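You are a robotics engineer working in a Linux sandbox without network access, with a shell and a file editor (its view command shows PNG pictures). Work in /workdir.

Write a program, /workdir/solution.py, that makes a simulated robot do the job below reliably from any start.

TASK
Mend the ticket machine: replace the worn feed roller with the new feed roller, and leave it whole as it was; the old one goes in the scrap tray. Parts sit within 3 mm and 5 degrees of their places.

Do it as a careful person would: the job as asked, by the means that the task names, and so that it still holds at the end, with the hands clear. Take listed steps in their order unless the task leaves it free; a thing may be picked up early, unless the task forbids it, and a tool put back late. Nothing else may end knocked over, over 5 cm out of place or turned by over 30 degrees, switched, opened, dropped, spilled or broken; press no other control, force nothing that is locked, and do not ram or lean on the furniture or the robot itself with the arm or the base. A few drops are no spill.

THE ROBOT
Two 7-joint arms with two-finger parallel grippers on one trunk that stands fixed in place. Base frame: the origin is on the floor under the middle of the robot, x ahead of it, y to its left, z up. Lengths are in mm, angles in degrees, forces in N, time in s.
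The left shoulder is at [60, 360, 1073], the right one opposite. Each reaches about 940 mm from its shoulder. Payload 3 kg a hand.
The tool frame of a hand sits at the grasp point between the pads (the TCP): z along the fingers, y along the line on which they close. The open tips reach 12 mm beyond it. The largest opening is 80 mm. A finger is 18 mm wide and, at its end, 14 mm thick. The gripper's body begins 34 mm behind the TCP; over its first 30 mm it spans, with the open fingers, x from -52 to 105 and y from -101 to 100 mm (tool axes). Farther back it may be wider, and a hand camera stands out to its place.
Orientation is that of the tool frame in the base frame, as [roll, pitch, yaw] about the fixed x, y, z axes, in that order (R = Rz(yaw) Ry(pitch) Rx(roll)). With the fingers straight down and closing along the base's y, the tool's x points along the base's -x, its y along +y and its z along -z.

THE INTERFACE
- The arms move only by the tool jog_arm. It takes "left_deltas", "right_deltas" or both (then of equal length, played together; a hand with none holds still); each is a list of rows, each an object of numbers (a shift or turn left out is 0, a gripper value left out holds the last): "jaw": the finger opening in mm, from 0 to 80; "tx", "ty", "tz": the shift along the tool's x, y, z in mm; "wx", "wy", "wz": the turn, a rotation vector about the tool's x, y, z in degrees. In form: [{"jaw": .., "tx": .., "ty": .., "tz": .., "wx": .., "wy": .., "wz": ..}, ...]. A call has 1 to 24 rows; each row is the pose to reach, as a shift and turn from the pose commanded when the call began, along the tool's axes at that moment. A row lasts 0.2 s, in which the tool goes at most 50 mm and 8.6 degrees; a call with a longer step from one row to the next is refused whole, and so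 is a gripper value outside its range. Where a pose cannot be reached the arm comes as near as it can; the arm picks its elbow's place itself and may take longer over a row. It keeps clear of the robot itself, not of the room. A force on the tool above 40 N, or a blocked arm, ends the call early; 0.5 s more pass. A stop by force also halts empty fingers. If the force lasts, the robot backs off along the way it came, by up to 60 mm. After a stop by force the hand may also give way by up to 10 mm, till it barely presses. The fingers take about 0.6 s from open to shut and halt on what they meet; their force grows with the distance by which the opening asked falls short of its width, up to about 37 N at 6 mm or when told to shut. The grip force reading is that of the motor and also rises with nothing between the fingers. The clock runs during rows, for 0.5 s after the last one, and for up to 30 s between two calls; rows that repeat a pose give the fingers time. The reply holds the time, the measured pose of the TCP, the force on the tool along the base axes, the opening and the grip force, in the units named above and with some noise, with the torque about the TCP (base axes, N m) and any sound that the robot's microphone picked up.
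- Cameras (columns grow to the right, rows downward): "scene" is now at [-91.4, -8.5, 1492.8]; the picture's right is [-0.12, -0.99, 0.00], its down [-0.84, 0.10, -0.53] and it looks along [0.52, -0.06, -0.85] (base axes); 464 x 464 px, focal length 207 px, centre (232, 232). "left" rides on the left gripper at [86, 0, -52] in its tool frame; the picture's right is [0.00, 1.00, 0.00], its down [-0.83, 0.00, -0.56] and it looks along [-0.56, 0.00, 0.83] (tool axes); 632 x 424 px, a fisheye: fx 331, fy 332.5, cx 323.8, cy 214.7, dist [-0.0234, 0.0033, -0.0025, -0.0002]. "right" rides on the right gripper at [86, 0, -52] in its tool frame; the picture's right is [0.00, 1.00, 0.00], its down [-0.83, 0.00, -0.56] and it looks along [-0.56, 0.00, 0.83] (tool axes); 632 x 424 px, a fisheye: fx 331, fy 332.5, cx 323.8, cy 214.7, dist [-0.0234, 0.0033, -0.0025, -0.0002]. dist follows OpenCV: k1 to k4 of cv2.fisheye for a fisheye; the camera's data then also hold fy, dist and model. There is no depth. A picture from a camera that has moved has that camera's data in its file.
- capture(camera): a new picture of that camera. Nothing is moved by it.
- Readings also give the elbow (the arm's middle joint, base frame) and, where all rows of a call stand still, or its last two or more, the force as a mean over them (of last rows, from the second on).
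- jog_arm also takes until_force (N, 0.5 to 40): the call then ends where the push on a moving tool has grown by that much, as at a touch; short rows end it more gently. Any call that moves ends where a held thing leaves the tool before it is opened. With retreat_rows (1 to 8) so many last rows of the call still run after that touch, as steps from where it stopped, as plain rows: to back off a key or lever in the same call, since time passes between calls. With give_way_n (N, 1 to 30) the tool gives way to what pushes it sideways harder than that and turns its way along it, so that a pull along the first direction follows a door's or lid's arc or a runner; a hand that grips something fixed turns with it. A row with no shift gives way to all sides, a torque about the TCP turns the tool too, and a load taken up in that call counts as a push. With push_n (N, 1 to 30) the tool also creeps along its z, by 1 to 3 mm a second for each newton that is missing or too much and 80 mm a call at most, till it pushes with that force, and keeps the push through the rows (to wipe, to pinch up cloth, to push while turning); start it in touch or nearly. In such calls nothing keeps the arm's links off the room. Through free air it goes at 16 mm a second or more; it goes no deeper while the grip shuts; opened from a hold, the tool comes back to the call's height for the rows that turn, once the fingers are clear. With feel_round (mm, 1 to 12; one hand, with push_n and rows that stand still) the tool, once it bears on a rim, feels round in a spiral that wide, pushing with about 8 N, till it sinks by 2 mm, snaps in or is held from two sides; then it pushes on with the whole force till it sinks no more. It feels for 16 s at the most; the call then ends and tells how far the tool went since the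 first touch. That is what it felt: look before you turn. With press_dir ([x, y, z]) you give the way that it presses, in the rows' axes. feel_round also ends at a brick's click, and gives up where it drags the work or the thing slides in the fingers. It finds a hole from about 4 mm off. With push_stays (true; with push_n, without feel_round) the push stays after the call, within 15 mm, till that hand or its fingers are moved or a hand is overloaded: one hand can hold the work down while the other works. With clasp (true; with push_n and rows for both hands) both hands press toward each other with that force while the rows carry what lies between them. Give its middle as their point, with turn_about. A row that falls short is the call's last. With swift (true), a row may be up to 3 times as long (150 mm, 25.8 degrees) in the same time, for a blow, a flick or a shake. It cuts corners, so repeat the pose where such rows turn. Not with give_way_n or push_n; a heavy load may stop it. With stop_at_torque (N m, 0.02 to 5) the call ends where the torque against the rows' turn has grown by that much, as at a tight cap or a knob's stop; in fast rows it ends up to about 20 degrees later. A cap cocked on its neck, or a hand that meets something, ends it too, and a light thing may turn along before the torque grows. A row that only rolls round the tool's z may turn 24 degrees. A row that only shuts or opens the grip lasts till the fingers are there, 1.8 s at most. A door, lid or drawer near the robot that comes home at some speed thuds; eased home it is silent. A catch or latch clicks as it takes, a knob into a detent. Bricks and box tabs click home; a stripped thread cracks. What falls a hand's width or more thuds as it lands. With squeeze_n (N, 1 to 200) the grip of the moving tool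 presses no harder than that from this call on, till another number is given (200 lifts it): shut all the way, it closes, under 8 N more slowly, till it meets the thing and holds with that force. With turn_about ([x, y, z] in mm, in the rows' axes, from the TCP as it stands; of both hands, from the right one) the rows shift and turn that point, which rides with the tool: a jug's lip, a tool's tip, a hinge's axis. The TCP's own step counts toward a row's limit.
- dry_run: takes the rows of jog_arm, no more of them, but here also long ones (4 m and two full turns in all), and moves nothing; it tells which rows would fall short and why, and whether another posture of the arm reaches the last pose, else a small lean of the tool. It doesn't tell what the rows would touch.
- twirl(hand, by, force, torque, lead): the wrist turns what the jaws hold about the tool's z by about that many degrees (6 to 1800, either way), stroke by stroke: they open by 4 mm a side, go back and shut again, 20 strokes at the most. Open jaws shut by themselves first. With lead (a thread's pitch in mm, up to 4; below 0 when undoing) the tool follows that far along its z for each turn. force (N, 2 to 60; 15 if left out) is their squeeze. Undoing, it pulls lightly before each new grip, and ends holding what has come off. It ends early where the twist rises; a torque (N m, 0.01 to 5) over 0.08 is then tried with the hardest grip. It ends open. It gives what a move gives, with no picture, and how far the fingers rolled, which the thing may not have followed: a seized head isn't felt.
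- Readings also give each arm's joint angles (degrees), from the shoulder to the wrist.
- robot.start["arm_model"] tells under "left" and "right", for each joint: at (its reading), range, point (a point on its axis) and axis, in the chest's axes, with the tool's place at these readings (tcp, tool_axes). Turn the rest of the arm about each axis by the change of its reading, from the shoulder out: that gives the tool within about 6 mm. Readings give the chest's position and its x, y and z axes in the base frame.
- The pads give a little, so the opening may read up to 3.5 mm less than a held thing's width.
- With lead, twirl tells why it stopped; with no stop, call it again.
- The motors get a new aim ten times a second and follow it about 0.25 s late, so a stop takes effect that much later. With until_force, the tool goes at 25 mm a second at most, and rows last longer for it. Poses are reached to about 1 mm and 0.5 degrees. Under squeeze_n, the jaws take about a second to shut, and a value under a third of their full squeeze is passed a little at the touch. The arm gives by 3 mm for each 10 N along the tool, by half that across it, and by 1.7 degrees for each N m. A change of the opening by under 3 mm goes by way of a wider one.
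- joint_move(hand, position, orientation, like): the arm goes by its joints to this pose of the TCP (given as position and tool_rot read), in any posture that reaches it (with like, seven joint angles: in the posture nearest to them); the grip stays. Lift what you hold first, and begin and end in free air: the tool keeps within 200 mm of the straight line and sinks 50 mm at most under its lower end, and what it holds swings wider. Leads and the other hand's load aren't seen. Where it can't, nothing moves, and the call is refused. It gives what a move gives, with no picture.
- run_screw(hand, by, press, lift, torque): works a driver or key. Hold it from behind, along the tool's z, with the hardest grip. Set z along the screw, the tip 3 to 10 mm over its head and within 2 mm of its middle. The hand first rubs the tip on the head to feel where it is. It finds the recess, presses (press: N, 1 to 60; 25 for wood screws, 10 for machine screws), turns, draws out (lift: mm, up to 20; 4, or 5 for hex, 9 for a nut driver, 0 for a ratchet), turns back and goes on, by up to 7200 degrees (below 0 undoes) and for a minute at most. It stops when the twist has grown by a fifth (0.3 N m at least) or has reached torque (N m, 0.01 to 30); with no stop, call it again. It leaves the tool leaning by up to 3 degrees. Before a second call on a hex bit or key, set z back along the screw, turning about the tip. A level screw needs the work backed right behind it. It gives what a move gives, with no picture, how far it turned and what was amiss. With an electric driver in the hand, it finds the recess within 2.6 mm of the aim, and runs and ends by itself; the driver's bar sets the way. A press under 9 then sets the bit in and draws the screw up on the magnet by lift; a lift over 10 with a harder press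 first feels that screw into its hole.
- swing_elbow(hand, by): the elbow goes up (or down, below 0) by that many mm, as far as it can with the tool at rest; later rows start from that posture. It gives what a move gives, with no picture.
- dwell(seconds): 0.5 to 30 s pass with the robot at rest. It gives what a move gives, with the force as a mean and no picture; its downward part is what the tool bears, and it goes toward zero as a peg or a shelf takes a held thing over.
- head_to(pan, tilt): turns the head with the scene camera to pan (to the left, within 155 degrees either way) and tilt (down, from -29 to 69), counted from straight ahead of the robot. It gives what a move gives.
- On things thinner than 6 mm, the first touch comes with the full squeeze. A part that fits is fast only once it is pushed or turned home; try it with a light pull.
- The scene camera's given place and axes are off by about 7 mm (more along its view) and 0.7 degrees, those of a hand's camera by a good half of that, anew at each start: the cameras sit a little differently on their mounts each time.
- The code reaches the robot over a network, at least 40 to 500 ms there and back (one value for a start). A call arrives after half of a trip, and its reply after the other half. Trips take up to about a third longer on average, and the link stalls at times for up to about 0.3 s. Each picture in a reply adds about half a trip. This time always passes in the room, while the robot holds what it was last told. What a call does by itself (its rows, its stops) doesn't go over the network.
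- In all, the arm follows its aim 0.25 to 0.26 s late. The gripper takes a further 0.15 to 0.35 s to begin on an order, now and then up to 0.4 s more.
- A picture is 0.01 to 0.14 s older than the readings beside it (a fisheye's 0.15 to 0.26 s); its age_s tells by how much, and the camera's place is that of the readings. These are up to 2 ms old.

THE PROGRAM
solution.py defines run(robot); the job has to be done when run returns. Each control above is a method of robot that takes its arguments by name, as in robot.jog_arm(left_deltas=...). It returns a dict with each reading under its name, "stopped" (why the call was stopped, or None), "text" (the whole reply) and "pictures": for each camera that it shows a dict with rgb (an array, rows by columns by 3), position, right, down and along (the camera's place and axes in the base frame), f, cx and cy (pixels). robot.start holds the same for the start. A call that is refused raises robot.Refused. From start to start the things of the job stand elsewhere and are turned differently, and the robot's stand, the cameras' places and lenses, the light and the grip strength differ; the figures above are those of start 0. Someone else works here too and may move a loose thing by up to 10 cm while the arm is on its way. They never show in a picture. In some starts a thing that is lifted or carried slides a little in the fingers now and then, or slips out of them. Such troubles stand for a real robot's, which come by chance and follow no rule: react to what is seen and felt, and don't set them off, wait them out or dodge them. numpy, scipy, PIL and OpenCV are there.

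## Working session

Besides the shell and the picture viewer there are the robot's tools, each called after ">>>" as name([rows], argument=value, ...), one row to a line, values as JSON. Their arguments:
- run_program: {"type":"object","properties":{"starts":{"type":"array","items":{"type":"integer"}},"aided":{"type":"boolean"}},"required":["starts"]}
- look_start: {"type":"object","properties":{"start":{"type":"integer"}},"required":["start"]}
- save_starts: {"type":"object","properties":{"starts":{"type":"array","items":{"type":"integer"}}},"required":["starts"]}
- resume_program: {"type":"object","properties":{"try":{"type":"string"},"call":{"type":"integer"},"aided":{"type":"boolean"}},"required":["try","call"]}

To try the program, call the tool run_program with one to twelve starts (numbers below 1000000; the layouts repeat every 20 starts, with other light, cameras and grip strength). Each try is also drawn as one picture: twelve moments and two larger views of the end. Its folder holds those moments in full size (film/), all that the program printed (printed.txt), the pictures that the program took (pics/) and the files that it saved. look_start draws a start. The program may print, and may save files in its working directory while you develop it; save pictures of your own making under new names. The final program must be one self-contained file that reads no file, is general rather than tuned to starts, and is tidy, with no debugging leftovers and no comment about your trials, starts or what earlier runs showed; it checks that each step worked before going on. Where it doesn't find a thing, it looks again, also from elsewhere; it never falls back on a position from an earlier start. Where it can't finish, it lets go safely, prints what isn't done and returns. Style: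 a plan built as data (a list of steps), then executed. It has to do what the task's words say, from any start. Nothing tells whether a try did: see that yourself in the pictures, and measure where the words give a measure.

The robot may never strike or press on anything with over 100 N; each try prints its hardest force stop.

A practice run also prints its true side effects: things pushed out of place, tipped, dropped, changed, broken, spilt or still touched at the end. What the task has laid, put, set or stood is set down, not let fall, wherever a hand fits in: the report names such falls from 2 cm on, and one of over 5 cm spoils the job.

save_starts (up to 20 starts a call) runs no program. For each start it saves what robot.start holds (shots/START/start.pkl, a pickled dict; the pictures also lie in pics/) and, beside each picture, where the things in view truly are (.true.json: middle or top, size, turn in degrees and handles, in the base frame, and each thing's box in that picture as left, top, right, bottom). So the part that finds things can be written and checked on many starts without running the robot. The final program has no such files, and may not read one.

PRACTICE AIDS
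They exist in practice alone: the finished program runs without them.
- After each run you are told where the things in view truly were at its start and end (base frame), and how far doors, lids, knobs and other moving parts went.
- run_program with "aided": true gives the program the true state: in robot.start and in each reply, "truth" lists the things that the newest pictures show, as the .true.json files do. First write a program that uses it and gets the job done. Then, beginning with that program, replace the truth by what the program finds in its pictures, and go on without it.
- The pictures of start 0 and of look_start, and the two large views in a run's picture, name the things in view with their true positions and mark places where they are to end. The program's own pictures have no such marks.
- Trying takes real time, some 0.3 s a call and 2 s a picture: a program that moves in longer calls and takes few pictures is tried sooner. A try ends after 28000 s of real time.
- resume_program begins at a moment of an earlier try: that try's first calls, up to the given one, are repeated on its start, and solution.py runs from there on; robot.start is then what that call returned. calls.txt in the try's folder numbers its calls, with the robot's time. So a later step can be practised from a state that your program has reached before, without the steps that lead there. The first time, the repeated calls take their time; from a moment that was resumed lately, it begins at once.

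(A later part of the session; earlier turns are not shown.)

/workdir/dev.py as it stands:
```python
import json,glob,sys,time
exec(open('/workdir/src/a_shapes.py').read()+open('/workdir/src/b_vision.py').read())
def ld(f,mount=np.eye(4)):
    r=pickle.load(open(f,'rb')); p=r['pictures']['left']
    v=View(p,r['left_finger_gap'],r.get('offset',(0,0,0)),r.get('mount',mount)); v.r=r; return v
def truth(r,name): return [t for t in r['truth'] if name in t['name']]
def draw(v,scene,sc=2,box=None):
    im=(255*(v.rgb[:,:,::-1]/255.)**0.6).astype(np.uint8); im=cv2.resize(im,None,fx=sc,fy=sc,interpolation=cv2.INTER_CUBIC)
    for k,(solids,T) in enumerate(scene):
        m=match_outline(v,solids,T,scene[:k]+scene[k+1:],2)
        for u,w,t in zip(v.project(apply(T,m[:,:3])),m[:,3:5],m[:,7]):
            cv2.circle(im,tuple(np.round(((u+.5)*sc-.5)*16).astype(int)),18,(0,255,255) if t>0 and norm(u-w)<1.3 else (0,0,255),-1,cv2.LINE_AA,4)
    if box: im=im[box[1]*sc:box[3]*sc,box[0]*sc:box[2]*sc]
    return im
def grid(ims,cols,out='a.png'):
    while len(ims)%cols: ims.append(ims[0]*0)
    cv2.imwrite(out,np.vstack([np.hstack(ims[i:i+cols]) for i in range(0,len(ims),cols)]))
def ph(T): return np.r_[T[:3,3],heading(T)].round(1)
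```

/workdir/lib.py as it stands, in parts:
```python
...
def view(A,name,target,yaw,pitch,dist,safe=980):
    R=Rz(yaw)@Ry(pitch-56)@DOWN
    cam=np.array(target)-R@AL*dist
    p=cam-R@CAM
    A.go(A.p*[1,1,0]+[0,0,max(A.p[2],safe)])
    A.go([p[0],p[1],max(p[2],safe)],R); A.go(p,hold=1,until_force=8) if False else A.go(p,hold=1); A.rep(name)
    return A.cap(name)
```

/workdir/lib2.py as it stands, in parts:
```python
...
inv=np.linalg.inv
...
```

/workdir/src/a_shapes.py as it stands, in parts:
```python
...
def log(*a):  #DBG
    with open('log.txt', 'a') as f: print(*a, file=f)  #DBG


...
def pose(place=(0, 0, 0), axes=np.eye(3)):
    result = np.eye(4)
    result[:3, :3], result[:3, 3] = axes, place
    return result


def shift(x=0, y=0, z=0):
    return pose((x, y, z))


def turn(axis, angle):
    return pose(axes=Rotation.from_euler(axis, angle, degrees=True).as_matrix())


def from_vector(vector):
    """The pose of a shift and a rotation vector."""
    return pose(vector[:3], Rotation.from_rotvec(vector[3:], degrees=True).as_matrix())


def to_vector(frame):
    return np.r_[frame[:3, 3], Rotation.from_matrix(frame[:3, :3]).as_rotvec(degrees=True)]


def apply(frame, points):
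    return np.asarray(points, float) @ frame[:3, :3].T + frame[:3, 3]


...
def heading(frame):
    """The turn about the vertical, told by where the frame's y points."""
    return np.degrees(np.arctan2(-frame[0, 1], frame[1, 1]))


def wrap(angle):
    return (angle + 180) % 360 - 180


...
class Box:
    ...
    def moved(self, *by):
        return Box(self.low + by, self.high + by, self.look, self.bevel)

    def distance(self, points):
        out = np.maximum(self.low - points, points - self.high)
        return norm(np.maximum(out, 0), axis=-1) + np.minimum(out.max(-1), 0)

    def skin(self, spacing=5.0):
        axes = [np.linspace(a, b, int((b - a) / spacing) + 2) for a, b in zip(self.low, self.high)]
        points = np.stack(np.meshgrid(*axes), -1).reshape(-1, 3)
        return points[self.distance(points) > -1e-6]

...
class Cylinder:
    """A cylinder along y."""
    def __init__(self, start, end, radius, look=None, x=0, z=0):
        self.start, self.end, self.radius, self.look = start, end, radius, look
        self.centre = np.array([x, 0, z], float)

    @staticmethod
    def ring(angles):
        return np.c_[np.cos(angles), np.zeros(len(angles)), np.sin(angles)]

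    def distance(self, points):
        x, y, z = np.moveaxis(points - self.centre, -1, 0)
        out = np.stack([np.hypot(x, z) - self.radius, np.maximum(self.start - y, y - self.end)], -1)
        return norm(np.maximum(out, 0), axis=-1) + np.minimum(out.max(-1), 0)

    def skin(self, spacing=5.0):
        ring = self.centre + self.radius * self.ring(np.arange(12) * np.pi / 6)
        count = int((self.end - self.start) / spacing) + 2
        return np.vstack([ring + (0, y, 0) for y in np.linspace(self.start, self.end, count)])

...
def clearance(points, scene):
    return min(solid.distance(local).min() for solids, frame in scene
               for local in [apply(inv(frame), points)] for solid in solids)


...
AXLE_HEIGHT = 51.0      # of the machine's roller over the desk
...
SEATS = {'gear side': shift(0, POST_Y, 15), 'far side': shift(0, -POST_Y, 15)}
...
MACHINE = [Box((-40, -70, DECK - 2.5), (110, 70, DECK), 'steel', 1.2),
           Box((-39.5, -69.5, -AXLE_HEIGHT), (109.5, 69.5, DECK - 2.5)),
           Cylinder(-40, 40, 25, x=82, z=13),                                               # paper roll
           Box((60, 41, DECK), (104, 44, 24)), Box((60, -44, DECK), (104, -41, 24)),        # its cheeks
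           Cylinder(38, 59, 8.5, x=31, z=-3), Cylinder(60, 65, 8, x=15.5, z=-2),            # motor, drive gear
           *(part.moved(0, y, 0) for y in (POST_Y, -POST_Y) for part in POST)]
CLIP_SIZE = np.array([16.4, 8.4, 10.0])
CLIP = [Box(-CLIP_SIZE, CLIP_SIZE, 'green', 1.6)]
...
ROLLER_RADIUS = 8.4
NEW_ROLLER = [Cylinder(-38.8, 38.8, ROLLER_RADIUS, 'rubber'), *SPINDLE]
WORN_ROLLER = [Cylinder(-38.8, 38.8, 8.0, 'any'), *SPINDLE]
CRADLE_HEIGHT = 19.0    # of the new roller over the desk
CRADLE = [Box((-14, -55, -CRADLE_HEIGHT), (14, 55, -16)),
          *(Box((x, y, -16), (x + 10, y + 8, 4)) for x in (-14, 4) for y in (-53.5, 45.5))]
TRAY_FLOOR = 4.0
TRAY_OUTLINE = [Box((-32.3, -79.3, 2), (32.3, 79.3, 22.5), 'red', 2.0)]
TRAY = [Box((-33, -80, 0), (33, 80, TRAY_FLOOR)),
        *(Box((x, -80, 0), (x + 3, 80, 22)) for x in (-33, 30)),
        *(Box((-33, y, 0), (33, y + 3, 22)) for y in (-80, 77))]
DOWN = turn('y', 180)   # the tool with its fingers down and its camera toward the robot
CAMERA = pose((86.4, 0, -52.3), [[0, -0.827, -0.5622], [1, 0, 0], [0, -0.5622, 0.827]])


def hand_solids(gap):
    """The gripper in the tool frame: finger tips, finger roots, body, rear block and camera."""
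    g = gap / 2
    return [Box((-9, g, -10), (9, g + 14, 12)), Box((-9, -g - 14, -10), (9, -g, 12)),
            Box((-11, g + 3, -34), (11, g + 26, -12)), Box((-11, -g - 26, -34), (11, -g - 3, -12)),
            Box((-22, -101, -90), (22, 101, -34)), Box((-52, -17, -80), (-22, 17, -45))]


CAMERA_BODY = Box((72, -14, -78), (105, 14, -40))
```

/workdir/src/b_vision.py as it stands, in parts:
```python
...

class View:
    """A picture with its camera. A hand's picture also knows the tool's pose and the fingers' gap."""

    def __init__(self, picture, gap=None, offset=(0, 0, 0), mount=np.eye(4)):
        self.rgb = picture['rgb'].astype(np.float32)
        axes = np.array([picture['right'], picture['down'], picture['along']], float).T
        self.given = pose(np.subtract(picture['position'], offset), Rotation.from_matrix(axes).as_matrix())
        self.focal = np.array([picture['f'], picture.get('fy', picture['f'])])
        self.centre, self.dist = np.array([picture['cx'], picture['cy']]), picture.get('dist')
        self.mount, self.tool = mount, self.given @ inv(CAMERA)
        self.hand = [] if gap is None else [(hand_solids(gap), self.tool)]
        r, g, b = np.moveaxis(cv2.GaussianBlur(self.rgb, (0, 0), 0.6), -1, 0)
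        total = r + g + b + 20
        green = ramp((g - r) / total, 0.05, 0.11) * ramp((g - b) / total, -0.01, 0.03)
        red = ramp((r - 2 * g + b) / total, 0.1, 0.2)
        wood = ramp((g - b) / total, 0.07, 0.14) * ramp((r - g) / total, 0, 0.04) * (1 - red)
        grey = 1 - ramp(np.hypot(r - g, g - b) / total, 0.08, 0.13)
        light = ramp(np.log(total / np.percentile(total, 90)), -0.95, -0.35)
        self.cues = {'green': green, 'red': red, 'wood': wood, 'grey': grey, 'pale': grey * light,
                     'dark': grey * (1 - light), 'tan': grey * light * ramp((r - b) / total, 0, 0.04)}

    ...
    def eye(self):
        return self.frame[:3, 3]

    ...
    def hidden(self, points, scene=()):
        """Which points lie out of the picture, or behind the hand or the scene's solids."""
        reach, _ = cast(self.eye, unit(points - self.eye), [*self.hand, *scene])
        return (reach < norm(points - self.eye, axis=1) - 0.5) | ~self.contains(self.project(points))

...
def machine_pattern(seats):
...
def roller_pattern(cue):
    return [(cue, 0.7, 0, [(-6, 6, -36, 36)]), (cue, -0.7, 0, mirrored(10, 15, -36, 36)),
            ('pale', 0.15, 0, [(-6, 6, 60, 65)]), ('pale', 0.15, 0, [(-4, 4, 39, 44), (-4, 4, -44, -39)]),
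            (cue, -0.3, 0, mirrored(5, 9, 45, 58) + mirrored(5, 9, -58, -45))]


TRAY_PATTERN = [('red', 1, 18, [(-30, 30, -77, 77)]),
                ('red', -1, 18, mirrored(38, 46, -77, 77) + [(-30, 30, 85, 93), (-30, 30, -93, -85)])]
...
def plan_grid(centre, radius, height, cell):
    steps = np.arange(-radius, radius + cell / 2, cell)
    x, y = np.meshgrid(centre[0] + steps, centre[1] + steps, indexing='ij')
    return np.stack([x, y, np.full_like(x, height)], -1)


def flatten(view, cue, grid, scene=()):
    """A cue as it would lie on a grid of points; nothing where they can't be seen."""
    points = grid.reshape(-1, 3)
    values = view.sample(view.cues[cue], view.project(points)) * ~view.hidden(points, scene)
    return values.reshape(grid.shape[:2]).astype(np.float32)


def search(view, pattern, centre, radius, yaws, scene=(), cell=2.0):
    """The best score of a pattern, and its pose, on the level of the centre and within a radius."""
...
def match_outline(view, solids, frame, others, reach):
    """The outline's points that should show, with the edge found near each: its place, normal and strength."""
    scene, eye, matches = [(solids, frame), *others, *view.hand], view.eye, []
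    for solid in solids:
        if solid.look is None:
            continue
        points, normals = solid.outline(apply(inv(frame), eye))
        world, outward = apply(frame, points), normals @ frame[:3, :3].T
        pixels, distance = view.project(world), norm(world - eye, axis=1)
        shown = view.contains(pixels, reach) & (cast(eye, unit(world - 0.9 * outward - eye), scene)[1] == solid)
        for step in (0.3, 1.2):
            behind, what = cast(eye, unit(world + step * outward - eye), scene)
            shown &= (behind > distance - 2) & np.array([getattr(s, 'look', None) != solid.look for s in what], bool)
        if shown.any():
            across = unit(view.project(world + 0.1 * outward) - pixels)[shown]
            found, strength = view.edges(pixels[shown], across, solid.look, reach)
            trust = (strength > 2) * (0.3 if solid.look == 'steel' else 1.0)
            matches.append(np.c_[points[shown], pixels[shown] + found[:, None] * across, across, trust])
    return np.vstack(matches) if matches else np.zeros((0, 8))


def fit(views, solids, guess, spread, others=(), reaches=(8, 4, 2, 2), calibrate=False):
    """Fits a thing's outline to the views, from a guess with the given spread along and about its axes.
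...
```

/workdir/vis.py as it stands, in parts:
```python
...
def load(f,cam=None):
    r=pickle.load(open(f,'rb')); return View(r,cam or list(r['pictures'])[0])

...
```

View /workdir/a.png

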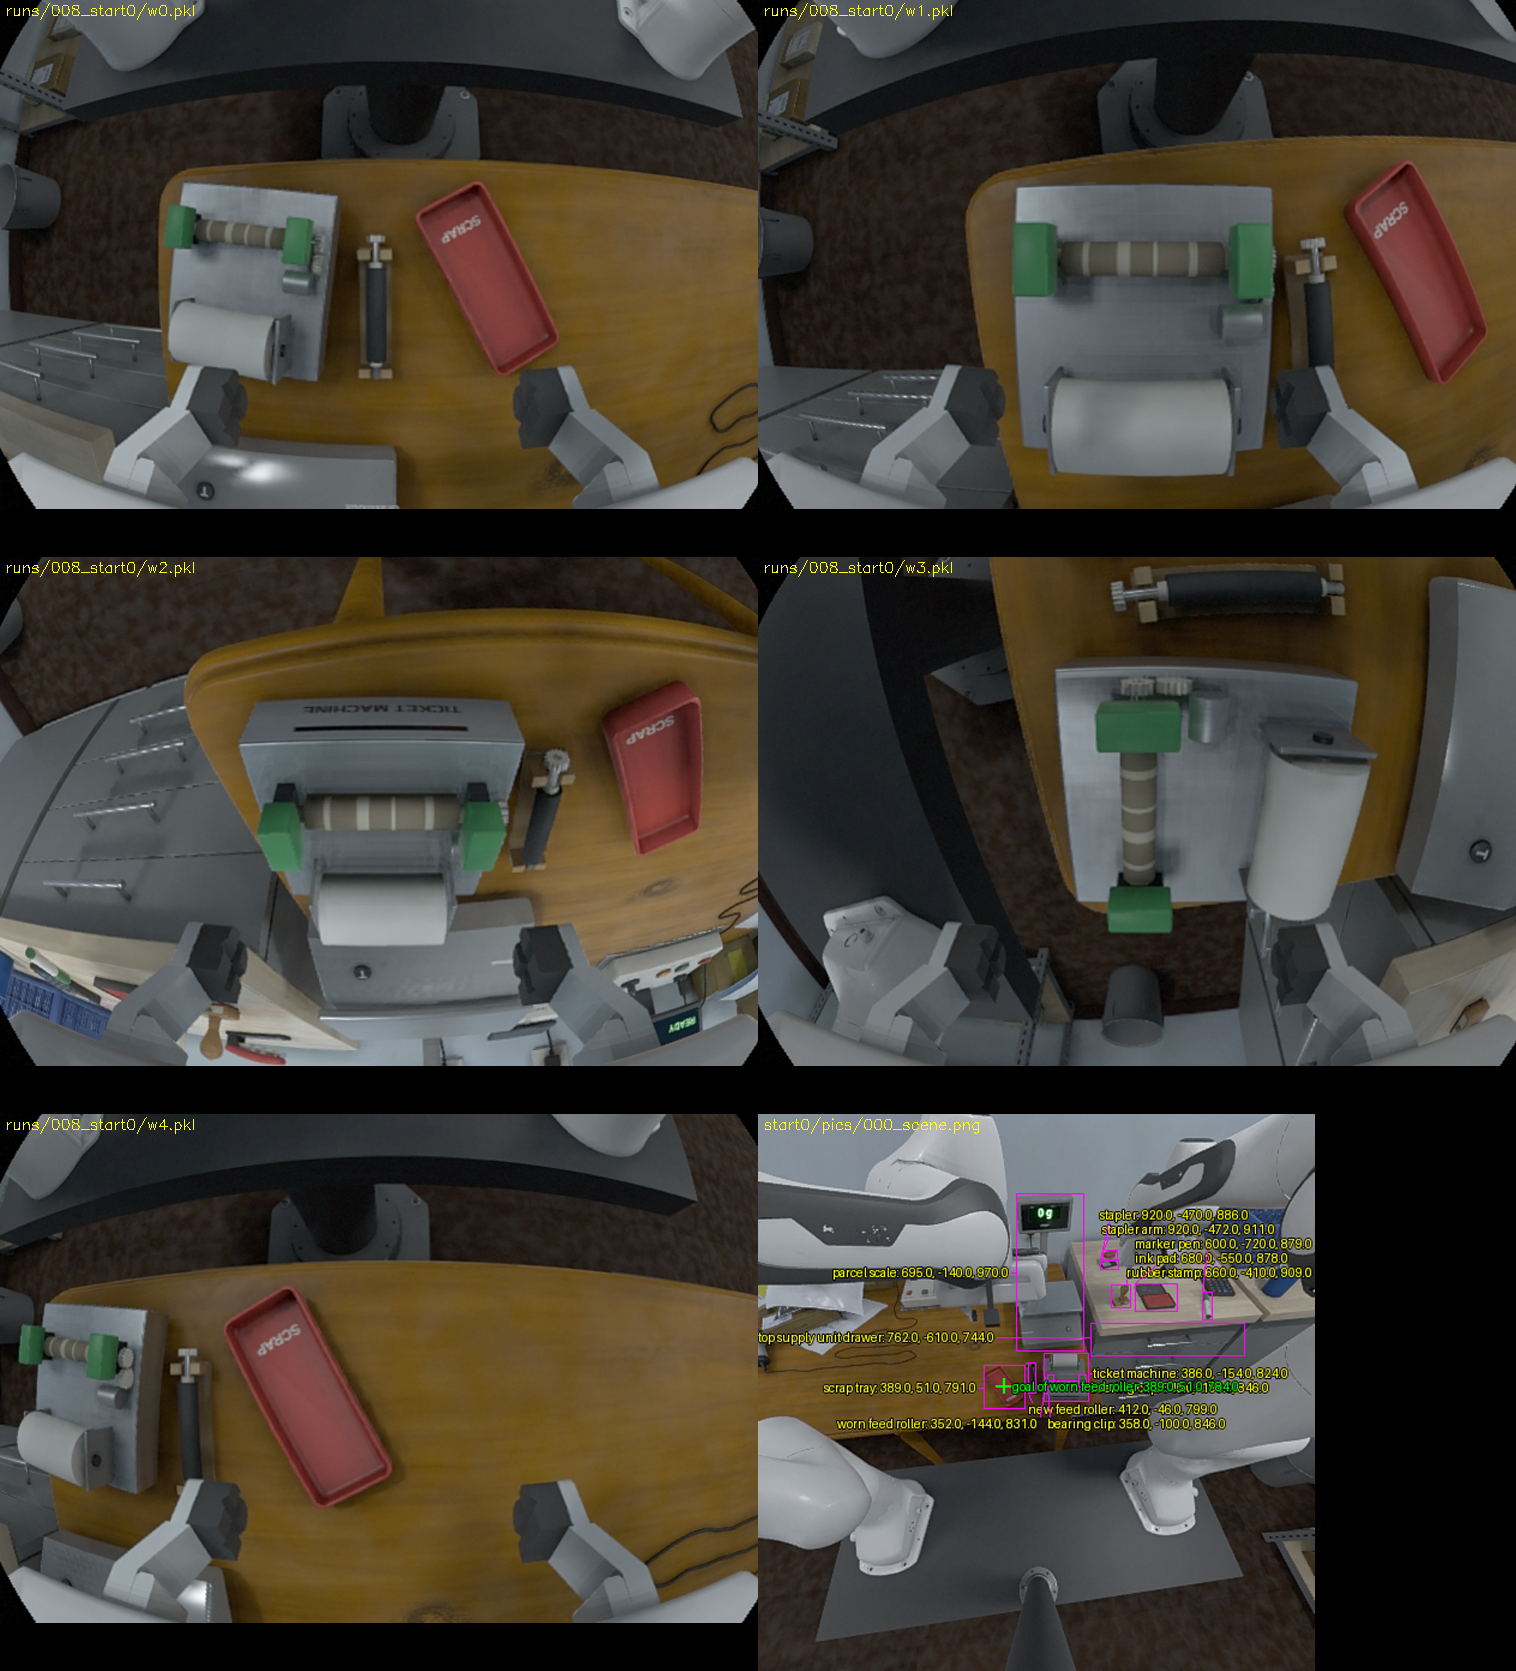

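```bash
cd /workdir; cp src/b_vision.py src/b_vision_old.txt; python - <<'E'
import re
s=open('src/b_vision.py').read()
old=s[s.index('class View:'):s.index("        r, g, b = np.moveaxis")]
new='''def camera_pose(picture):
    axes = np.array([picture['right'], picture['down'], picture['along']], float).T
    return pose(picture['position'], Rotation.from_matrix(axes).as_matrix())


class View:
    """A picture, with the pose of what carries its camera, the camera's pose on that, and what is in front of it."""

    def __init__(self, picture, carrier, mount, foreground=()):
        self.rgb = picture['rgb'].astype(np.float32)
        self.focal = np.array([picture['f'], picture.get('fy', picture['f'])])
        self.centre, self.dist = np.array([picture['cx'], picture['cy']]), picture.get('dist')
        self.carrier, self.mount, self.foreground = carrier, mount, list(foreground)
'''
s=s.replace(old,new)
s=s.replace('self.given','self.carrier').replace('*self.hand','*self.foreground').replace('*view.hand','*view.foreground')
s=s.replace("behind the hand or the scene's solids","behind the foreground or the scene's solids")
open('src/b_vision.py','w').write(s)
s=open('dev.py').read()
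s=s.replace("""def ld(f,mount=np.eye(4)):
    r=pickle.load(open(f,'rb')); p=r['pictures']['left']
    v=View(p,r['left_finger_gap'],r.get('offset',(0,0,0)),r.get('mount',mount)); v.r=r; return v
""","""def rpose(r): return pose(r['left_position'],Rotation.from_euler('xyz',r['left_tool_rot'],degrees=True).as_matrix())
def ld(f,mount=None):
    r=pickle.load(open(f,'rb')); p=r['pictures']['left']; T=rpose(r)
    if mount is None: mount=r.get('mount',inv(T)@camera_pose(p))
    v=View(p,T,mount,[(hand_solids(r['left_finger_gap']),T)]); v.r=r; return v
""")
open('dev.py','w').write(s)
E
cat > t7.py <<'E'
from dev import *
for i in range(20):
    r=pickle.load(open(f'shots/{i}/start.pkl','rb'))
    print(i,r['left_position'],r['left_tool_rot'],r['right_position'],r['right_tool_rot'],to_vector(inv(CAMERA)@inv(rpose(r))@camera_pose(r['pictures']['left'])))
for i in [0,1,2,3,5,8,9,12,16,17,18,19]:
    r=pickle.load(open(f'shots/{i}/start.pkl','rb')); m=inv(rpose(r))@camera_pose(r['pictures']['left'])
    V=[ld(f'runs/008_start{i}/w{k}.pkl',m) for k in range(5)]; r=V[0].r; t0=time.time()
    t=truth(r,'ticket machine')[0]; M=pose(t['centre'][:2]+[831])@turn('z',t['yaw']+90)@shift(-35)
    s,P=search(V[0],machine_pattern(SEATS),M[:3,3]+[30,-20,0],100,range(-30,31,4))
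    full=MACHINE+[CLIP[0].moved(*s_[:3,3]) for s_ in SEATS.values()]
    F,q=fit(V[:4],full,P,(8,8,8,0,0,5),[(WORN_ROLLER,P)],(14,8,4,2,2),True)
    print(i,round(s,2),'fit',round(q,2),ph(F)-ph(M),to_vector(inv(m)@V[0].mount),round(time.time()-t0,1),[ph(inv(F)@fit([v],full,F,(3,3,0,0,0,2),[(WORN_ROLLER,F)])[0])[[0,1,3]] for v in V[1:4]])
E
python t7.py
```

```text
0 [334.6, 28.5, 1140.3] [-180.0, 0.0, -180.0] [563.7, -406.3, 1051.7] [180.0, 0.0, 180.0] [ 0.1  -0.24 -0.53  0.07 -0.06  0.05]
1 [538.5, 267.9, 1057.2] [-180.0, 0.0, -180.0] [468.2, -238.1, 1049.1] [180.0, 0.0, -180.0] [-0.4  -0.22 -0.75 -0.08 -0.02  0.06]
2 [587.1, 156.9, 1078.7] [180.0, 0.0, 180.0] [564.5, -385.0, 1045.3] [180.0, 0.0, 180.0] [0.6  0.3  0.09 0.07 0.02 0.01]
3 [609.6, 220.3, 1092.0] [-180.0, 0.0, 180.0] [569.6, -297.7, 1120.4] [180.0, 0.0, 180.0] [ 0.7   0.22 -0.33 -0.01 -0.03 -0.03]
4 [406.2, 60.3, 1081.5] [180.0, 0.0, 180.0] [503.9, -383.4, 1044.3] [180.0, 0.0, 180.0] [ 0.8   0.2  -0.83  0.   -0.05 -0.02]
5 [642.5, 233.0, 1078.9] [180.0, 0.0, 180.0] [511.7, -307.4, 1041.3] [-180.0, 0.0, -180.0] [ 0.5   0.03 -0.22  0.05 -0.01 -0.04]
6 [626.8, 126.6, 1051.9] [-180.0, 0.0, 180.0] [532.2, -332.9, 1072.9] [-180.0, 0.0, -180.0] [-0.5   0.64 -0.05  0.05 -0.02 -0.  ]
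7 [625.3, 150.0, 1128.7] [-180.0, 0.0, -180.0] [534.3, -386.8, 1129.7] [180.0, 0.0, -180.0] [-0.7   0.47 -0.16 -0.01 -0.06  0.06]
8 [589.9, 285.4, 1124.9] [180.0, 0.0, -180.0] [527.2, -244.0, 1129.7] [180.0, 0.0, 180.0] [-0.6   0.03 -0.22 -0.04 -0.02  0.01]
9 [428.1, 289.7, 1100.5] [-180.0, 0.0, 180.0] [605.8, -154.3, 1091.2] [-180.0, 0.0, 180.0] [ 0.6  -0.11 -0.56 -0.03 -0.06 -0.  ]
10 [435.0, 312.0, 1104.9] [180.0, 0.0, 180.0] [613.6, -189.9, 1109.6] [180.0, 0.0, -180.0] [ 0.7  -0.11 -0.2  -0.02  0.01  0.03]
11 [591.0, 341.1, 1063.0] [180.0, 0.0, -180.0] [548.0, -175.6, 1083.2] [180.0, 0.0, -180.0] [-0.3  -0.3  -0.45  0.02 -0.03 -0.06]
12 [434.1, 274.9, 1053.6] [180.0, 0.0, -180.0] [599.4, -96.8, 1117.2] [-180.0, 0.0, -180.0] [-0.7   0.17 -0.25  0.07  0.01  0.07]
13 [552.1, 253.2, 1109.2] [180.0, 0.0, 180.0] [638.3, -242.2, 1091.1] [-180.0, 0.0, 180.0] [ 0.   -0.44 -0.42  0.11 -0.03  0.02]
14 [496.5, 267.7, 1062.9] [-180.0, 0.0, 180.0] [487.1, -184.7, 1073.9] [180.0, 0.0, 180.0] [ 0.6  -0.02 -0.5   0.    0.05  0.08]
15 [595.3, 169.5, 1133.3] [180.0, 0.0, 180.0] [535.5, -288.7, 1134.7] [180.0, 0.0, -180.0] [ 0.4   0.5  -0.02 -0.01 -0.01 -0.09]
16 [534.1, 158.1, 1076.0] [180.0, 0.0, -180.0] [546.7, -304.5, 1045.9] [180.0, 0.0, 180.0] [ 0.5   0.14 -0.03 -0.02  0.03  0.06]
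17 [651.2, -2.4, 1054.7] [180.0, 0.0, 180.0] [399.7, -391.7, 1048.7] [180.0, 0.0, -180.0] [ 0.2   0.36  0.   -0.14  0.01 -0.11]
18 [504.6, 373.6, 1052.4] [-180.0, 0.0, 180.0] [512.6, -127.5, 1094.4] [-180.0, 0.0, -180.0] [ 0.    0.5  -0.02 -0.08  0.01 -0.02]
19 [404.8, 67.9, 1103.3] [180.0, 0.0, -180.0] [509.3, -329.6, 1145.0] [180.0, 0.0, 180.0] [ 0.2  -0.27 -0.31  0.04  0.09  0.01]
0 0.98 fit 0.93 [ 0.2  0.2  0.5 -0.3] [ 2.93 -0.16 -4.69 -0.05  0.11  0.03] 2.5 [array([0. , 0.2, 0. ]), array([-0. , -0.2, -0.1]), array([ 0.,  0., -0.])]
1 0.99 fit 0.92 [-0.3 -0.1  0.3  0. ] [ 2.75  3.47 -2.1  -0.09  0.04 -0.52] 2.6 [array([ 0. ,  0.2, -0.1]), array([ 0. , -0.1,  0.1]), array([-0. , -0. ,  0.1])]
2 0.99 fit 0.91 [ 0.1 -0.1  0.3  0.2] [ 3.27  1.4  -2.35 -0.21  0.24 -0.28] 2.5 [array([-0. ,  0.2, -0.1]), array([-0. , -0.1,  0. ]), array([0. , 0. , 0.1])]
3 0.97 fit 0.94 [ 0.3 -0.4  0.3  0.2] [-2.38 -1.91 -0.18  0.33  0.01  0.04] 2.4 [array([ 0. ,  0.3, -0. ]), array([-0. , -0.1,  0.1]), array([ 0.,  0., -0.])]
5 0.97 fit 0.93 [ 0.4 -0.6  0.2  0.4] [-2.02 -2.29 -2.29  0.15  0.28  0.05] 2.5 [array([ 0. ,  0.3, -0. ]), array([-0. , -0.1, -0.1]), array([ 0., -0.,  0.])]
8 0.94 fit 0.94 [ 0.1 -0.1  0.2 -0.2] [ 1.74  0.72 -2.95  0.43  0.21 -0.25] 2.3 [array([ 0. ,  0.2, -0.1]), array([ 0. , -0.1,  0.1]), array([-0., -0., -0.])]
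9 0.97 fit 0.91 [ 0.4  0.  -0.3  0.3] [ 0.79 -2.35  3.74  0.1   0.74 -0.11] 2.4 [array([-0.1, -0.1, -0.1]), array([0. , 0.1, 0.2]), array([-0.1, -0.1,  0.1])]
12 0.98 fit 0.93 [-0.6  0.3  0.1  0.1] [-0.63  1.27  3.07 -0.38  0.53 -0.44] 2.6 [array([0., 0., 0.]), array([ 0. , -0. ,  0.1]), array([-0., -0., -0.])]
16 0.96 fit 0.89 [ 0.2 -0.6  1.1  0.5] [-5.21  1.07  1.65 -0.32  0.22 -0.3 ] 2.6 [array([0., 0., 0.]), array([-0. , -0.1,  0.1]), array([ 0. ,  0. , -0.1])]
17 0.98 fit 0.92 [ 0.2 -0.4  0.   0.9] [-0.41  2.25  8.44  0.06  0.37  0.  ] 2.5 [array([0. , 0.1, 0. ]), array([-0. , -0.1, -0.1]), array([0., 0., 0.])]
18 0.97 fit 0.94 [-0.2 -0.1  0.3  0.4] [ 1.18 -1.49  4.68 -0.42  0.47  0.11] 2.4 [array([0. , 0.1, 0. ]), array([-0., -0.,  0.]), array([-0., -0., -0.])]
19 0.99 fit 0.94 [-0.6  0.1  0.6  0.4] [2.19 1.07 6.55 0.32 0.16 0.43] 2.4 [array([ 0. ,  0.1, -0. ]), array([-0.1, -0.1, -0.1]), array([0., 0., 0.])]
```

```bash
cd /workdir; python - <<'E'
s=open('src/a_shapes.py').read()
s=s.replace('''        self.centre = np.array([x, 0, z], float)

''','''        self.centre = np.array([x, 0, z], float)

    def moved(self, x, y, z):
        return Cylinder(self.start + y, self.end + y, self.radius, self.look, self.centre[0] + x, self.centre[2] + z)

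''')
s=s.replace('''CAMERA = pose((86.4, 0, -52.3), [[0, -0.827, -0.5622], [1, 0, 0], [0, -0.5622, 0.827]])
''','''CAMERA_PITCH = 56.0     # how steeply the hand's camera then looks down
''')
open('src/a_shapes.py','w').write(s)
s=open('dev.py').read()
s+='CAMERA = pose((86.4, 0, -52.3), [[0, -0.827, -0.5622], [1, 0, 0], [0, -0.5622, 0.827]])\n'
open('dev.py','w').write(s)
E
cat > src/c_hand.py <<'E'


# ---------------------------------------------------------------- the hand

YAW_RANGE = (-245.0, 55.0)      # of the left hand with its fingers down


class Stuck(Exception):
    """A step can't be done."""


def hand_yaw(tool):
    """The tool's heading, counted within the wrist's range."""
    middle = np.mean(YAW_RANGE)
    return middle + wrap(heading(tool) - middle)


def between(start, end, share):
    """A tool pose part of the way from one to another, turning the way that the wrist can."""
    def split(tool):
        yaw = hand_yaw(tool)
        return np.r_[tool[:3, 3], to_vector(turn('z', -yaw) @ tool @ DOWN)[3:], yaw]

    values = (1 - share) * split(start) + share * split(end)
    return pose(values[:3]) @ turn('z', values[6]) @ from_vector(np.r_[0, 0, 0, values[3:6]]) @ DOWN


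def stages(start, end, length, angle):
    """Tool poses from one to another, no farther apart than that length and angle."""
    halfway = to_vector(inv(start) @ between(start, end, 0.5))
    count = int(2 * max(norm(halfway[:3]) / length, norm(halfway[3:]) / angle)) + 1
    return [between(start, end, (k + 1) / count) for k in range(count)]


class Hand:
    def __init__(self, robot, side):
        self.robot, self.side, self.reply = robot, side, robot.start
        self.aim = self.pose
        self.mount = inv(self.pose) @ camera_pose(robot.start['pictures'][side])

    def reading(self, name):
        return self.reply[f'{self.side}_{name}']

    @property
    def pose(self):
        axes = Rotation.from_euler('xyz', self.reading('tool_rot'), degrees=True).as_matrix()
        return pose(self.reading('position'), axes)

    @property
    def gap(self):
        return self.reading('finger_gap')

    def play(self, poses, jaw=None, **options):
        """One call through the poses. Tells whether it ran to its end."""
        rows = [dict(zip(('tx', 'ty', 'tz', 'wx', 'wy', 'wz'), to_vector(inv(self.aim) @ tool).tolist()))
                for tool in poses]
        if jaw is not None:
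            rows[0]['jaw'] = jaw
        self.reply = self.robot.jog_arm(**{f'{self.side}_deltas': rows}, **options)
        ended = not self.reply['stopped']
        log('   jog', len(rows), jaw, options, 't', self.reply['time'], 'at', self.pose[:3, 3], round(hand_yaw(self.pose), 1), 'err', to_vector(inv(poses[-1]) @ self.pose), 'F', self.reading('force'), 'gap', self.gap, self.reply['stopped'] or '', self.reply.get('heard', ''))  #DBG
        # The next rows start from the last aim, which the arm misses a little: half of that is made up for.
        self.aim = between(poses[-1], self.pose, 0.5) if ended and 'push_n' not in options else self.pose
        return ended

    def move(self, *waypoints, step=45.0, jaw=None, **options):
        """Goes straight through the waypoints and rests there. Tells whether it got there."""
        poses = [tool for start, end in zip((self.aim, *waypoints), waypoints)
                 for tool in stages(start, end, step, 7.5)]
        poses.append(poses[-1])
        return all(self.play(poses[k:k + 20], jaw, **options) for k in range(0, len(poses), 20))

    def set_jaw(self, jaw):
        self.play([self.aim] * 4, jaw)

    def look(self):
        reply = self.robot.capture(camera=self.side)
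        self.count = getattr(self, 'count', -1) + 1  #DBG
        pickle.dump({**self.reply, **reply, 'mount': self.mount}, open(f'v{self.count:02d}.pkl', 'wb')); log('   view', self.count)  #DBG
        self.truth = reply.get('truth', [])  #DBG
        return View(reply['pictures'][self.side], self.pose, self.mount, [(hand_solids(self.gap), self.pose)])

    def viewpoint(self, target, yaw, pitch, distance):
        """The tool pose from which the camera looks at the target, down at that pitch and from that distance."""
        camera = pose(target) @ turn('z', yaw) @ turn('y', pitch - CAMERA_PITCH) @ DOWN @ pose(axes=self.mount[:3, :3])
        return camera @ shift(z=-distance) @ inv(self.mount)
E
cat > src/d_job.py <<'E'


# ---------------------------------------------------------------- the things in the room

class Thing:
    """Something with a shape and a pose, which may ride on a holder: the machine or the hand."""

    def __init__(self, name, solids, outline=None):
        self.name, self.solids, self.outline = name, solids, outline or solids
        self.holder, self.local = None, None

    @property
    def pose(self):
        return self.local if self.holder is None else self.holder.pose @ self.local

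    def put(self, frame, holder=None):
        self.holder, self.local = holder, frame if holder is None else inv(holder.pose) @ frame


class Clip(Thing):
    width, opening, height = 2 * CLIP_SIZE[0], 50, CLIP_SIZE[2]
    grasp = turn('z', -90) @ DOWN @ shift(z=-5.5)
    play_in_hand = (3, 0.5, 3, 1, 1, 8)

    def __init__(self, name):
        super().__init__(name, CLIP)
        self.seat = SEATS[name]

    def grips(self):
        return [(self.pose @ turn('z', yaw) @ self.grasp, 0) for yaw in (0, 180)]


class Roller(Thing):
    width, opening, height = 2 * ROLLER_RADIUS, 25, ROLLER_RADIUS
    grasp = turn('z', -90) @ DOWN @ shift(z=-5)
    seat = np.eye(4)

    def grips(self):
        return [(self.pose @ shift(y=along) @ turn('y', tilt) @ self.grasp, 0.05 * abs(along) + 0.05 * abs(tilt))
                for along in (0, 8, 16, 24) for tilt in range(-18, 19, 3)]


class Job:
    def __init__(self, robot):
        self.robot, self.hand = robot, Hand(robot, 'left')
        self.machine, self.cradle = Thing('ticket machine', MACHINE), Thing('cradle', CRADLE)
        self.tray = Thing('scrap tray', TRAY, TRAY_OUTLINE)
        self.parts = {'gear side': Clip('gear side'), 'far side': Clip('far side'),
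                      'worn': Roller('worn roller', WORN_ROLLER), 'new': Roller('new roller', NEW_ROLLER)}
        self.things = [self.machine, self.cradle, self.tray, *self.parts.values()]
        self.desk, self.desk_views = 780.0, []

    def scene(self, *without):
        return [(thing.solids, thing.pose) for thing in self.things if thing.local is not None and thing not in without]

    def riders(self, holder):
        return [thing for thing in self.things if thing.holder is holder]

    def tell(self, thing):  #DBG
        key = {'gear side': 'clip', 'far side': 'clip', 'worn roller': 'worn feed', 'new roller': 'new feed'}.get(thing.name, thing.name)  #DBG
        mid = apply(thing.pose, {'ticket machine': (35, 0, -7), 'scrap tray': (0, 0, 11)}.get(thing.name, (0, 5 * isinstance(thing, Roller), 0)))  #DBG
        t = sorted((t for t in self.hand.truth if key in t['name'] and 'centre' in t), key=lambda t: norm(t['centre'] - mid))  #DBG
        return f"{thing.name} {mid.round(1)} yaw {heading(thing.pose):.1f}" + (f" TRUE off {(mid - t[0]['centre']).round(1)} yaw {t[0]['yaw']} tilt {t[0]['tilt']}" if t else '')  #DBG

    # ------------------------------------------------------------ moving

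    def body(self, gap):
        """Points on the hand and on what it holds, in the tool frame."""
        return np.vstack([skin([*hand_solids(gap), CAMERA_BODY]),
                          *(apply(thing.local, skin(thing.solids)) for thing in self.riders(self.hand))])

    def obstacles(self, *without):
        return [*self.scene(*self.riders(self.hand), *without), ([Box((-3e3, -3e3, 0), (3e3, 3e3, self.desk))], np.eye(4))]

    def travel(self, goal, jaw=None):
        """Takes the hand to the goal, rising over what is in the way."""
        body, obstacles = self.body(self.hand.gap if jaw is None else jaw), self.obstacles()
        margin = 9 if self.riders(self.hand) else 15
        line = [self.hand.aim, *stages(self.hand.aim, goal, 20, 7)]
        rises = [next(rise for rise in itertools.count(0, 6)
                      if clearance(apply(shift(z=rise) @ tool, body), obstacles) > margin) for tool in line]
        rises = [max(rises[max(k - 1, 0):k + 2]) for k in range(len(line))]
        if not self.hand.move(*(shift(z=rise) @ tool for rise, tool in zip(rises, line)), goal, jaw=jaw):
            raise Stuck(f'the hand was stopped on its way: {self.hand.reply["stopped"]}')

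    def roomiest(self, choices, gap, *without):
        """Of (tool pose, cost) choices, the cheapest pose that leaves the hand room."""
        body, obstacles = skin([*hand_solids(gap), CAMERA_BODY]), self.obstacles(*without)
        rated = [(min(clearance(apply(tool, body), obstacles[:-1]), 5) - cost - 0.001 * abs(hand_yaw(tool) + 80), tool)
                 for tool, cost in choices if YAW_RANGE[0] < hand_yaw(tool) < YAW_RANGE[1]]
        rating, tool = max(rated, key=lambda choice: choice[0])
        log('  roomiest', round(rating, 1), round(clearance(apply(tool, body), obstacles), 1))  #DBG
        return tool

    def look_at(self, target, yaw, pitch, distance):
        self.travel(self.hand.viewpoint(target, yaw, pitch, distance), jaw=80)
        return self.hand.look()

    # ------------------------------------------------------------ looking

    def measure(self, thing, views, spread, reaches=(8, 4, 2, 2), calibrate=False):
        """Fits the thing, with all that rides on it, to the views. Returns the share of its outline that fits."""
        riders = self.riders(thing)
        solids = [*thing.outline, *(solid.moved(*part.local[:3, 3]) for part in riders for solid in part.outline)]
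        frame, share = fit(views, solids, thing.pose, spread, self.scene(thing, *riders), reaches, calibrate)
        change = to_vector(inv(thing.pose) @ frame)  #DBG
        thing.put(frame, thing.holder)
        log('  measure', round(share, 2), 'change', change, self.tell(thing))  #DBG
        return share

    def survey(self):
        Hand(self.robot, 'right').move(shift(400, -520, 1150) @ DOWN)
        picture = self.robot.start['pictures']['scene']
        view = View(picture, np.eye(4), camera_pose(picture))
        score, guess = search(view, machine_pattern(SEATS), (480, 0, self.desk + AXLE_HEIGHT), 400, range(-30, 31, 10), cell=4)
        overview = self.look_at(guess[:3, 3] + (20, 110, -AXLE_HEIGHT), 0, 90, 340)
        score, guess = search(overview, machine_pattern(SEATS), guess[:3, 3], 100, range(-30, 31, 4))
        self.machine.put(guess)
        for part in ('gear side', 'far side', 'worn'):
            self.parts[part].put(guess @ self.parts[part].seat, self.machine)
        left = self.look_at(guess[:3, 3] + (20, 260, -AXLE_HEIGHT), 0, 90, 300)
        views = [overview, *(self.look_at(guess[:3, 3], heading(guess) + yaw, pitch, 195)
                             for yaw, pitch in ((0, 90), (0, 40), (-90, 60)))]
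        self.measure(self.machine, views, (8, 8, 8, 0, 0, 5), (14, 8, 4, 2, 2), calibrate=True)
        self.hand.mount = left.mount = overview.mount
        self.desk = self.machine.pose[2, 3] - AXLE_HEIGHT
        self.desk_views = [overview, left]
        x, y = self.machine.pose[:2, 3]
        new = self.parts['new']
        score, guess = search(overview, roller_pattern('dark'), (x + 30, y + 100, self.desk + CRADLE_HEIGHT), 200, range(0, 360, 5))
        new.put(guess), self.cradle.put(guess)
        self.measure(new, views[:2], (5, 5, 0, 0, 0, 3))
        self.cradle.put(new.pose)
        score, guess = search(left, TRAY_PATTERN, (x + 30, y + 200, self.desk), 200, range(-90, 90, 5))
        self.tray.put(guess)
        self.measure(self.tray, self.desk_views, (5, 5, 0, 0, 0, 4))

    def free_place(self):
        """The patch of bare desk nearest to the machine that has room round it for the hand."""
        cell = 4.0
        grid = plan_grid(self.machine.pose[:3, 3] + (0, 200, 0), 300, self.desk, cell)
        wood = np.max([flatten(view, 'wood', grid) for view in self.desk_views], 0) > 0.3
        for solids, frame in self.scene(*self.riders(self.hand)):
            for solid in solids:
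                wood &= solid.distance(apply(inv(frame), grid + (0, 0, 3))) > 3
        room = cell * cv2.distanceTransform(np.uint8(wood), cv2.DIST_L2, 5)
        cost = np.where(room > 55, norm(grid - self.machine.pose[:3, 3], axis=-1), np.inf)
        if np.isinf(cost.min()):
            raise Stuck('no free place on the desk')
        return grid.reshape(-1, 3)[np.argmin(cost)]

    # ------------------------------------------------------------ handling

    def pick(self, part):
        base = part.holder or part
        self.travel(shift(z=40) @ self.roomiest(part.grips(), part.opening, part), jaw=part.opening + 25)
        self.measure(base, [self.hand.look()], (5, 5, 0, 0, 0, 3))
        if part is self.parts['new']:
            self.cradle.put(part.pose)
        grip = self.roomiest(part.grips(), part.opening, part)
        self.hand.move(shift(z=22) @ grip, jaw=part.opening)
        self.hand.move(grip, step=5, until_force=6)
        self.hand.set_jaw(0)
        part.put(part.pose, self.hand)
        log('  in hand', to_vector(inv(inv(part.grasp)) @ part.local))  #DBG
        self.measure_in_hand(part)
        self.hand.move(shift(z=24) @ self.hand.aim, step=4)
        self.measure_in_hand(part)

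    def measure_in_hand(self, part):
        view = self.hand.look()
        if isinstance(part, Clip):
            self.measure(part, [view], (0.5, 3, 3, 8, 0, 1))
        else:
            self.measure(part, [view], (0.5, 5, 2, 4, 0, 1))
        return view

    def release(self, part, holder=None):
        self.hand.set_jaw(part.opening)
        part.put(part.pose, holder)
        self.hand.move(shift(z=35) @ self.hand.aim, step=12)

    def set_down(self, part, goals):
        tool = self.roomiest([(goal @ inv(part.local), cost) for goal, cost in goals], part.opening)
        self.travel(shift(z=25) @ tool)
        self.measure_in_hand(part)
        self.hand.move(shift(z=-4) @ tool, step=5, until_force=3)
        self.release(part)

    def park(self, name):
        part = self.parts[name]
        self.pick(part)
        self.set_down(part, [(pose(self.free_place() + (0, 0, part.height)) @ turn('z', heading(part.pose)), 0)])

    def scrap(self, name):
        part = self.parts[name]
        self.pick(part)
        self.set_down(part, [(self.tray.pose @ turn('z', yaw) @ shift(0, -5, TRAY_FLOOR + part.height) @ turn('y', tilt), 0.05 * abs(tilt))
                             for yaw in (0, 180) for tilt in range(-12, 13, 3)])

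    def fit_in(self, name):
        part = self.parts[name]
        self.pick(part)
        roller = isinstance(part, Roller)
        if roller:
            tool = self.roomiest([(self.machine.pose @ turn('y', tilt) @ inv(part.local), 0.02 * abs(tilt)) for tilt in range(-24, 25, 2)], part.opening)
            seat = inv(self.machine.pose) @ tool @ part.local
        else:
            seat = part.seat
        self.travel(shift(z=30) @ self.machine.pose @ seat @ inv(part.local))
        view = self.measure_in_hand(part)
        self.measure(self.machine, [view], (3, 3, 0, 0, 0, 2))
        tool = self.machine.pose @ seat @ inv(part.local)
        self.hand.move(shift(z=20 if roller else 10) @ tool, step=5)
        self.hand.move(shift(z=-3) @ tool, step=3, until_force=4)
        log('  after touch', to_vector(inv(self.machine.pose @ seat) @ part.pose))  #DBG
        if (part.pose[2, 3] - (self.machine.pose @ seat)[2, 3]) > 2:
            self.hand.play([self.hand.aim] * 5, push_n=8, feel_round=3)
            log('  after feel', to_vector(inv(self.machine.pose @ seat) @ part.pose))  #DBG
        self.release(part, self.machine)
        part.local = part.seat
        self.measure(self.machine, [self.hand.look()], (3, 3, 0, 0, 0, 2))

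    def inspect(self):
        self.look_at(self.machine.pose[:3, 3] + (20, 110, -AXLE_HEIGHT), 0, 90, 300)


PLAN = [
    ('survey',),
    ('park', 'gear side'),
    ('park', 'far side'),
    ('scrap', 'worn'),
    ('fit_in', 'new'),
    ('fit_in', 'far side'),
    ('fit_in', 'gear side'),
    ('inspect',),
]


def run(robot):
    job = Job(robot)
    for action, *arguments in PLAN:
        log(action, arguments)  #DBG
        getattr(job, action)(*arguments)
E
cat > build.sh <<'E'
#!/bin/bash
cd /workdir
if [ "$1" = final ]; then cat src/[a-e]_*.py | grep -v '#DBG$' > solution.py; else cat src/[a-e]_*.py > solution.py; fi
python -c "import ast;ast.parse(open('solution.py').read())" && wc -l solution.py
E
chmod +x build.sh; ./build.sh
```

```text
764 solution.py
```

>>> run_program(starts=[0], aided=true)

```text
start 0: the program ran to its end; ended at 197 s after 101 calls; force stops 0; side effects: none; picture: runs/009_start0/film.png
truly, at the start (base frame, mm): ticket machine middle [386.0, -154.0, 824.0], turned -97.0 degrees; new feed roller middle [412.0, -46.0, 799.0], turned -90.0 degrees; bearing clip middle [358.0, -100.0, 846.0], turned -97.0 degrees; bearing clip middle [345.0, -199.0, 846.0], turned -97.0 degrees; worn feed roller middle [352.0, -144.0, 831.0], turned -7.0 degrees; kiosk scrap top [389.0, 51.0, 784.0], turned -62.0 degrees; rubber stamp middle [660.0, -410.0, 909.0], turned -80.0 degrees; ink pad middle [680.0, -550.0, 878.0], turned -90.0 degrees; parcel scale tare button middle [576.0, -200.0, 844.0], slid to -0.0 (shut 0.0, open 2.0); parcel scale middle [695.0, -140.0, 970.0], turned -90.0 degrees; scrap tray middle [389.0, 51.0, 791.0], turned -62.0 degrees; marker pen middle [600.0, -720.0, 879.0], turned -20.0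 degrees; stapler arm middle [920.0, -472.0, 911.0], turned to -0.0 degrees (shut 0.0, open 9.0); stapler middle [920.0, -470.0, 886.0], turned -75.0 degrees; top supply unit drawer middle [762.0, -610.0, 744.0], slid to 0.0 (shut 0.0, open 445.0)
truly, at the end (base frame, mm): ticket machine middle [386.0, -154.0, 824.0], turned -97.0 degrees; new feed roller middle [352.0, -143.0, 831.0], turned -7.0 degrees; bearing clip middle [357.0, -100.0, 846.0], turned -98.0 degrees; bearing clip middle [345.0, -199.0, 846.0], turned -97.0 degrees; worn feed roller middle [390.0, 51.0, 793.0], turned -62.0 degrees; kiosk scrap top [389.0, 51.0, 784.0], turned -62.0 degrees; scrap tray middle [389.0, 51.0, 791.0], turned -62.0 degrees; parcel scale tare button middle [576.0, -200.0, 844.0], slid to -0.0 (shut 0.0, open 2.0); parcel scale middle [695.0, -140.0, 970.0], turned -90.0 degrees; rubber stamp middle [660.0, -410.0, 909.0], turned -80.0 degrees; ink pad middle [680.0, -550.0, 878.0], turned -90.0 degrees; marker pen middle [600.0, -720.0, 879.0], turned -20.0 degrees
truly, parts that move: parcel scale tare button slides from 0 (shut) to 2 (open) mm: -0 at the start, -0 to -0 on the way, -0 at the end; stapler arm turns from 0 (shut) to 9 (open) degrees: -0 at the start, -0 to -0 on the way, -0 at the end; top supply unit drawer slides from 0 (shut) to 445 (open) mm: 0 at the start, 0 to 0 on the way, 0 at the end
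```

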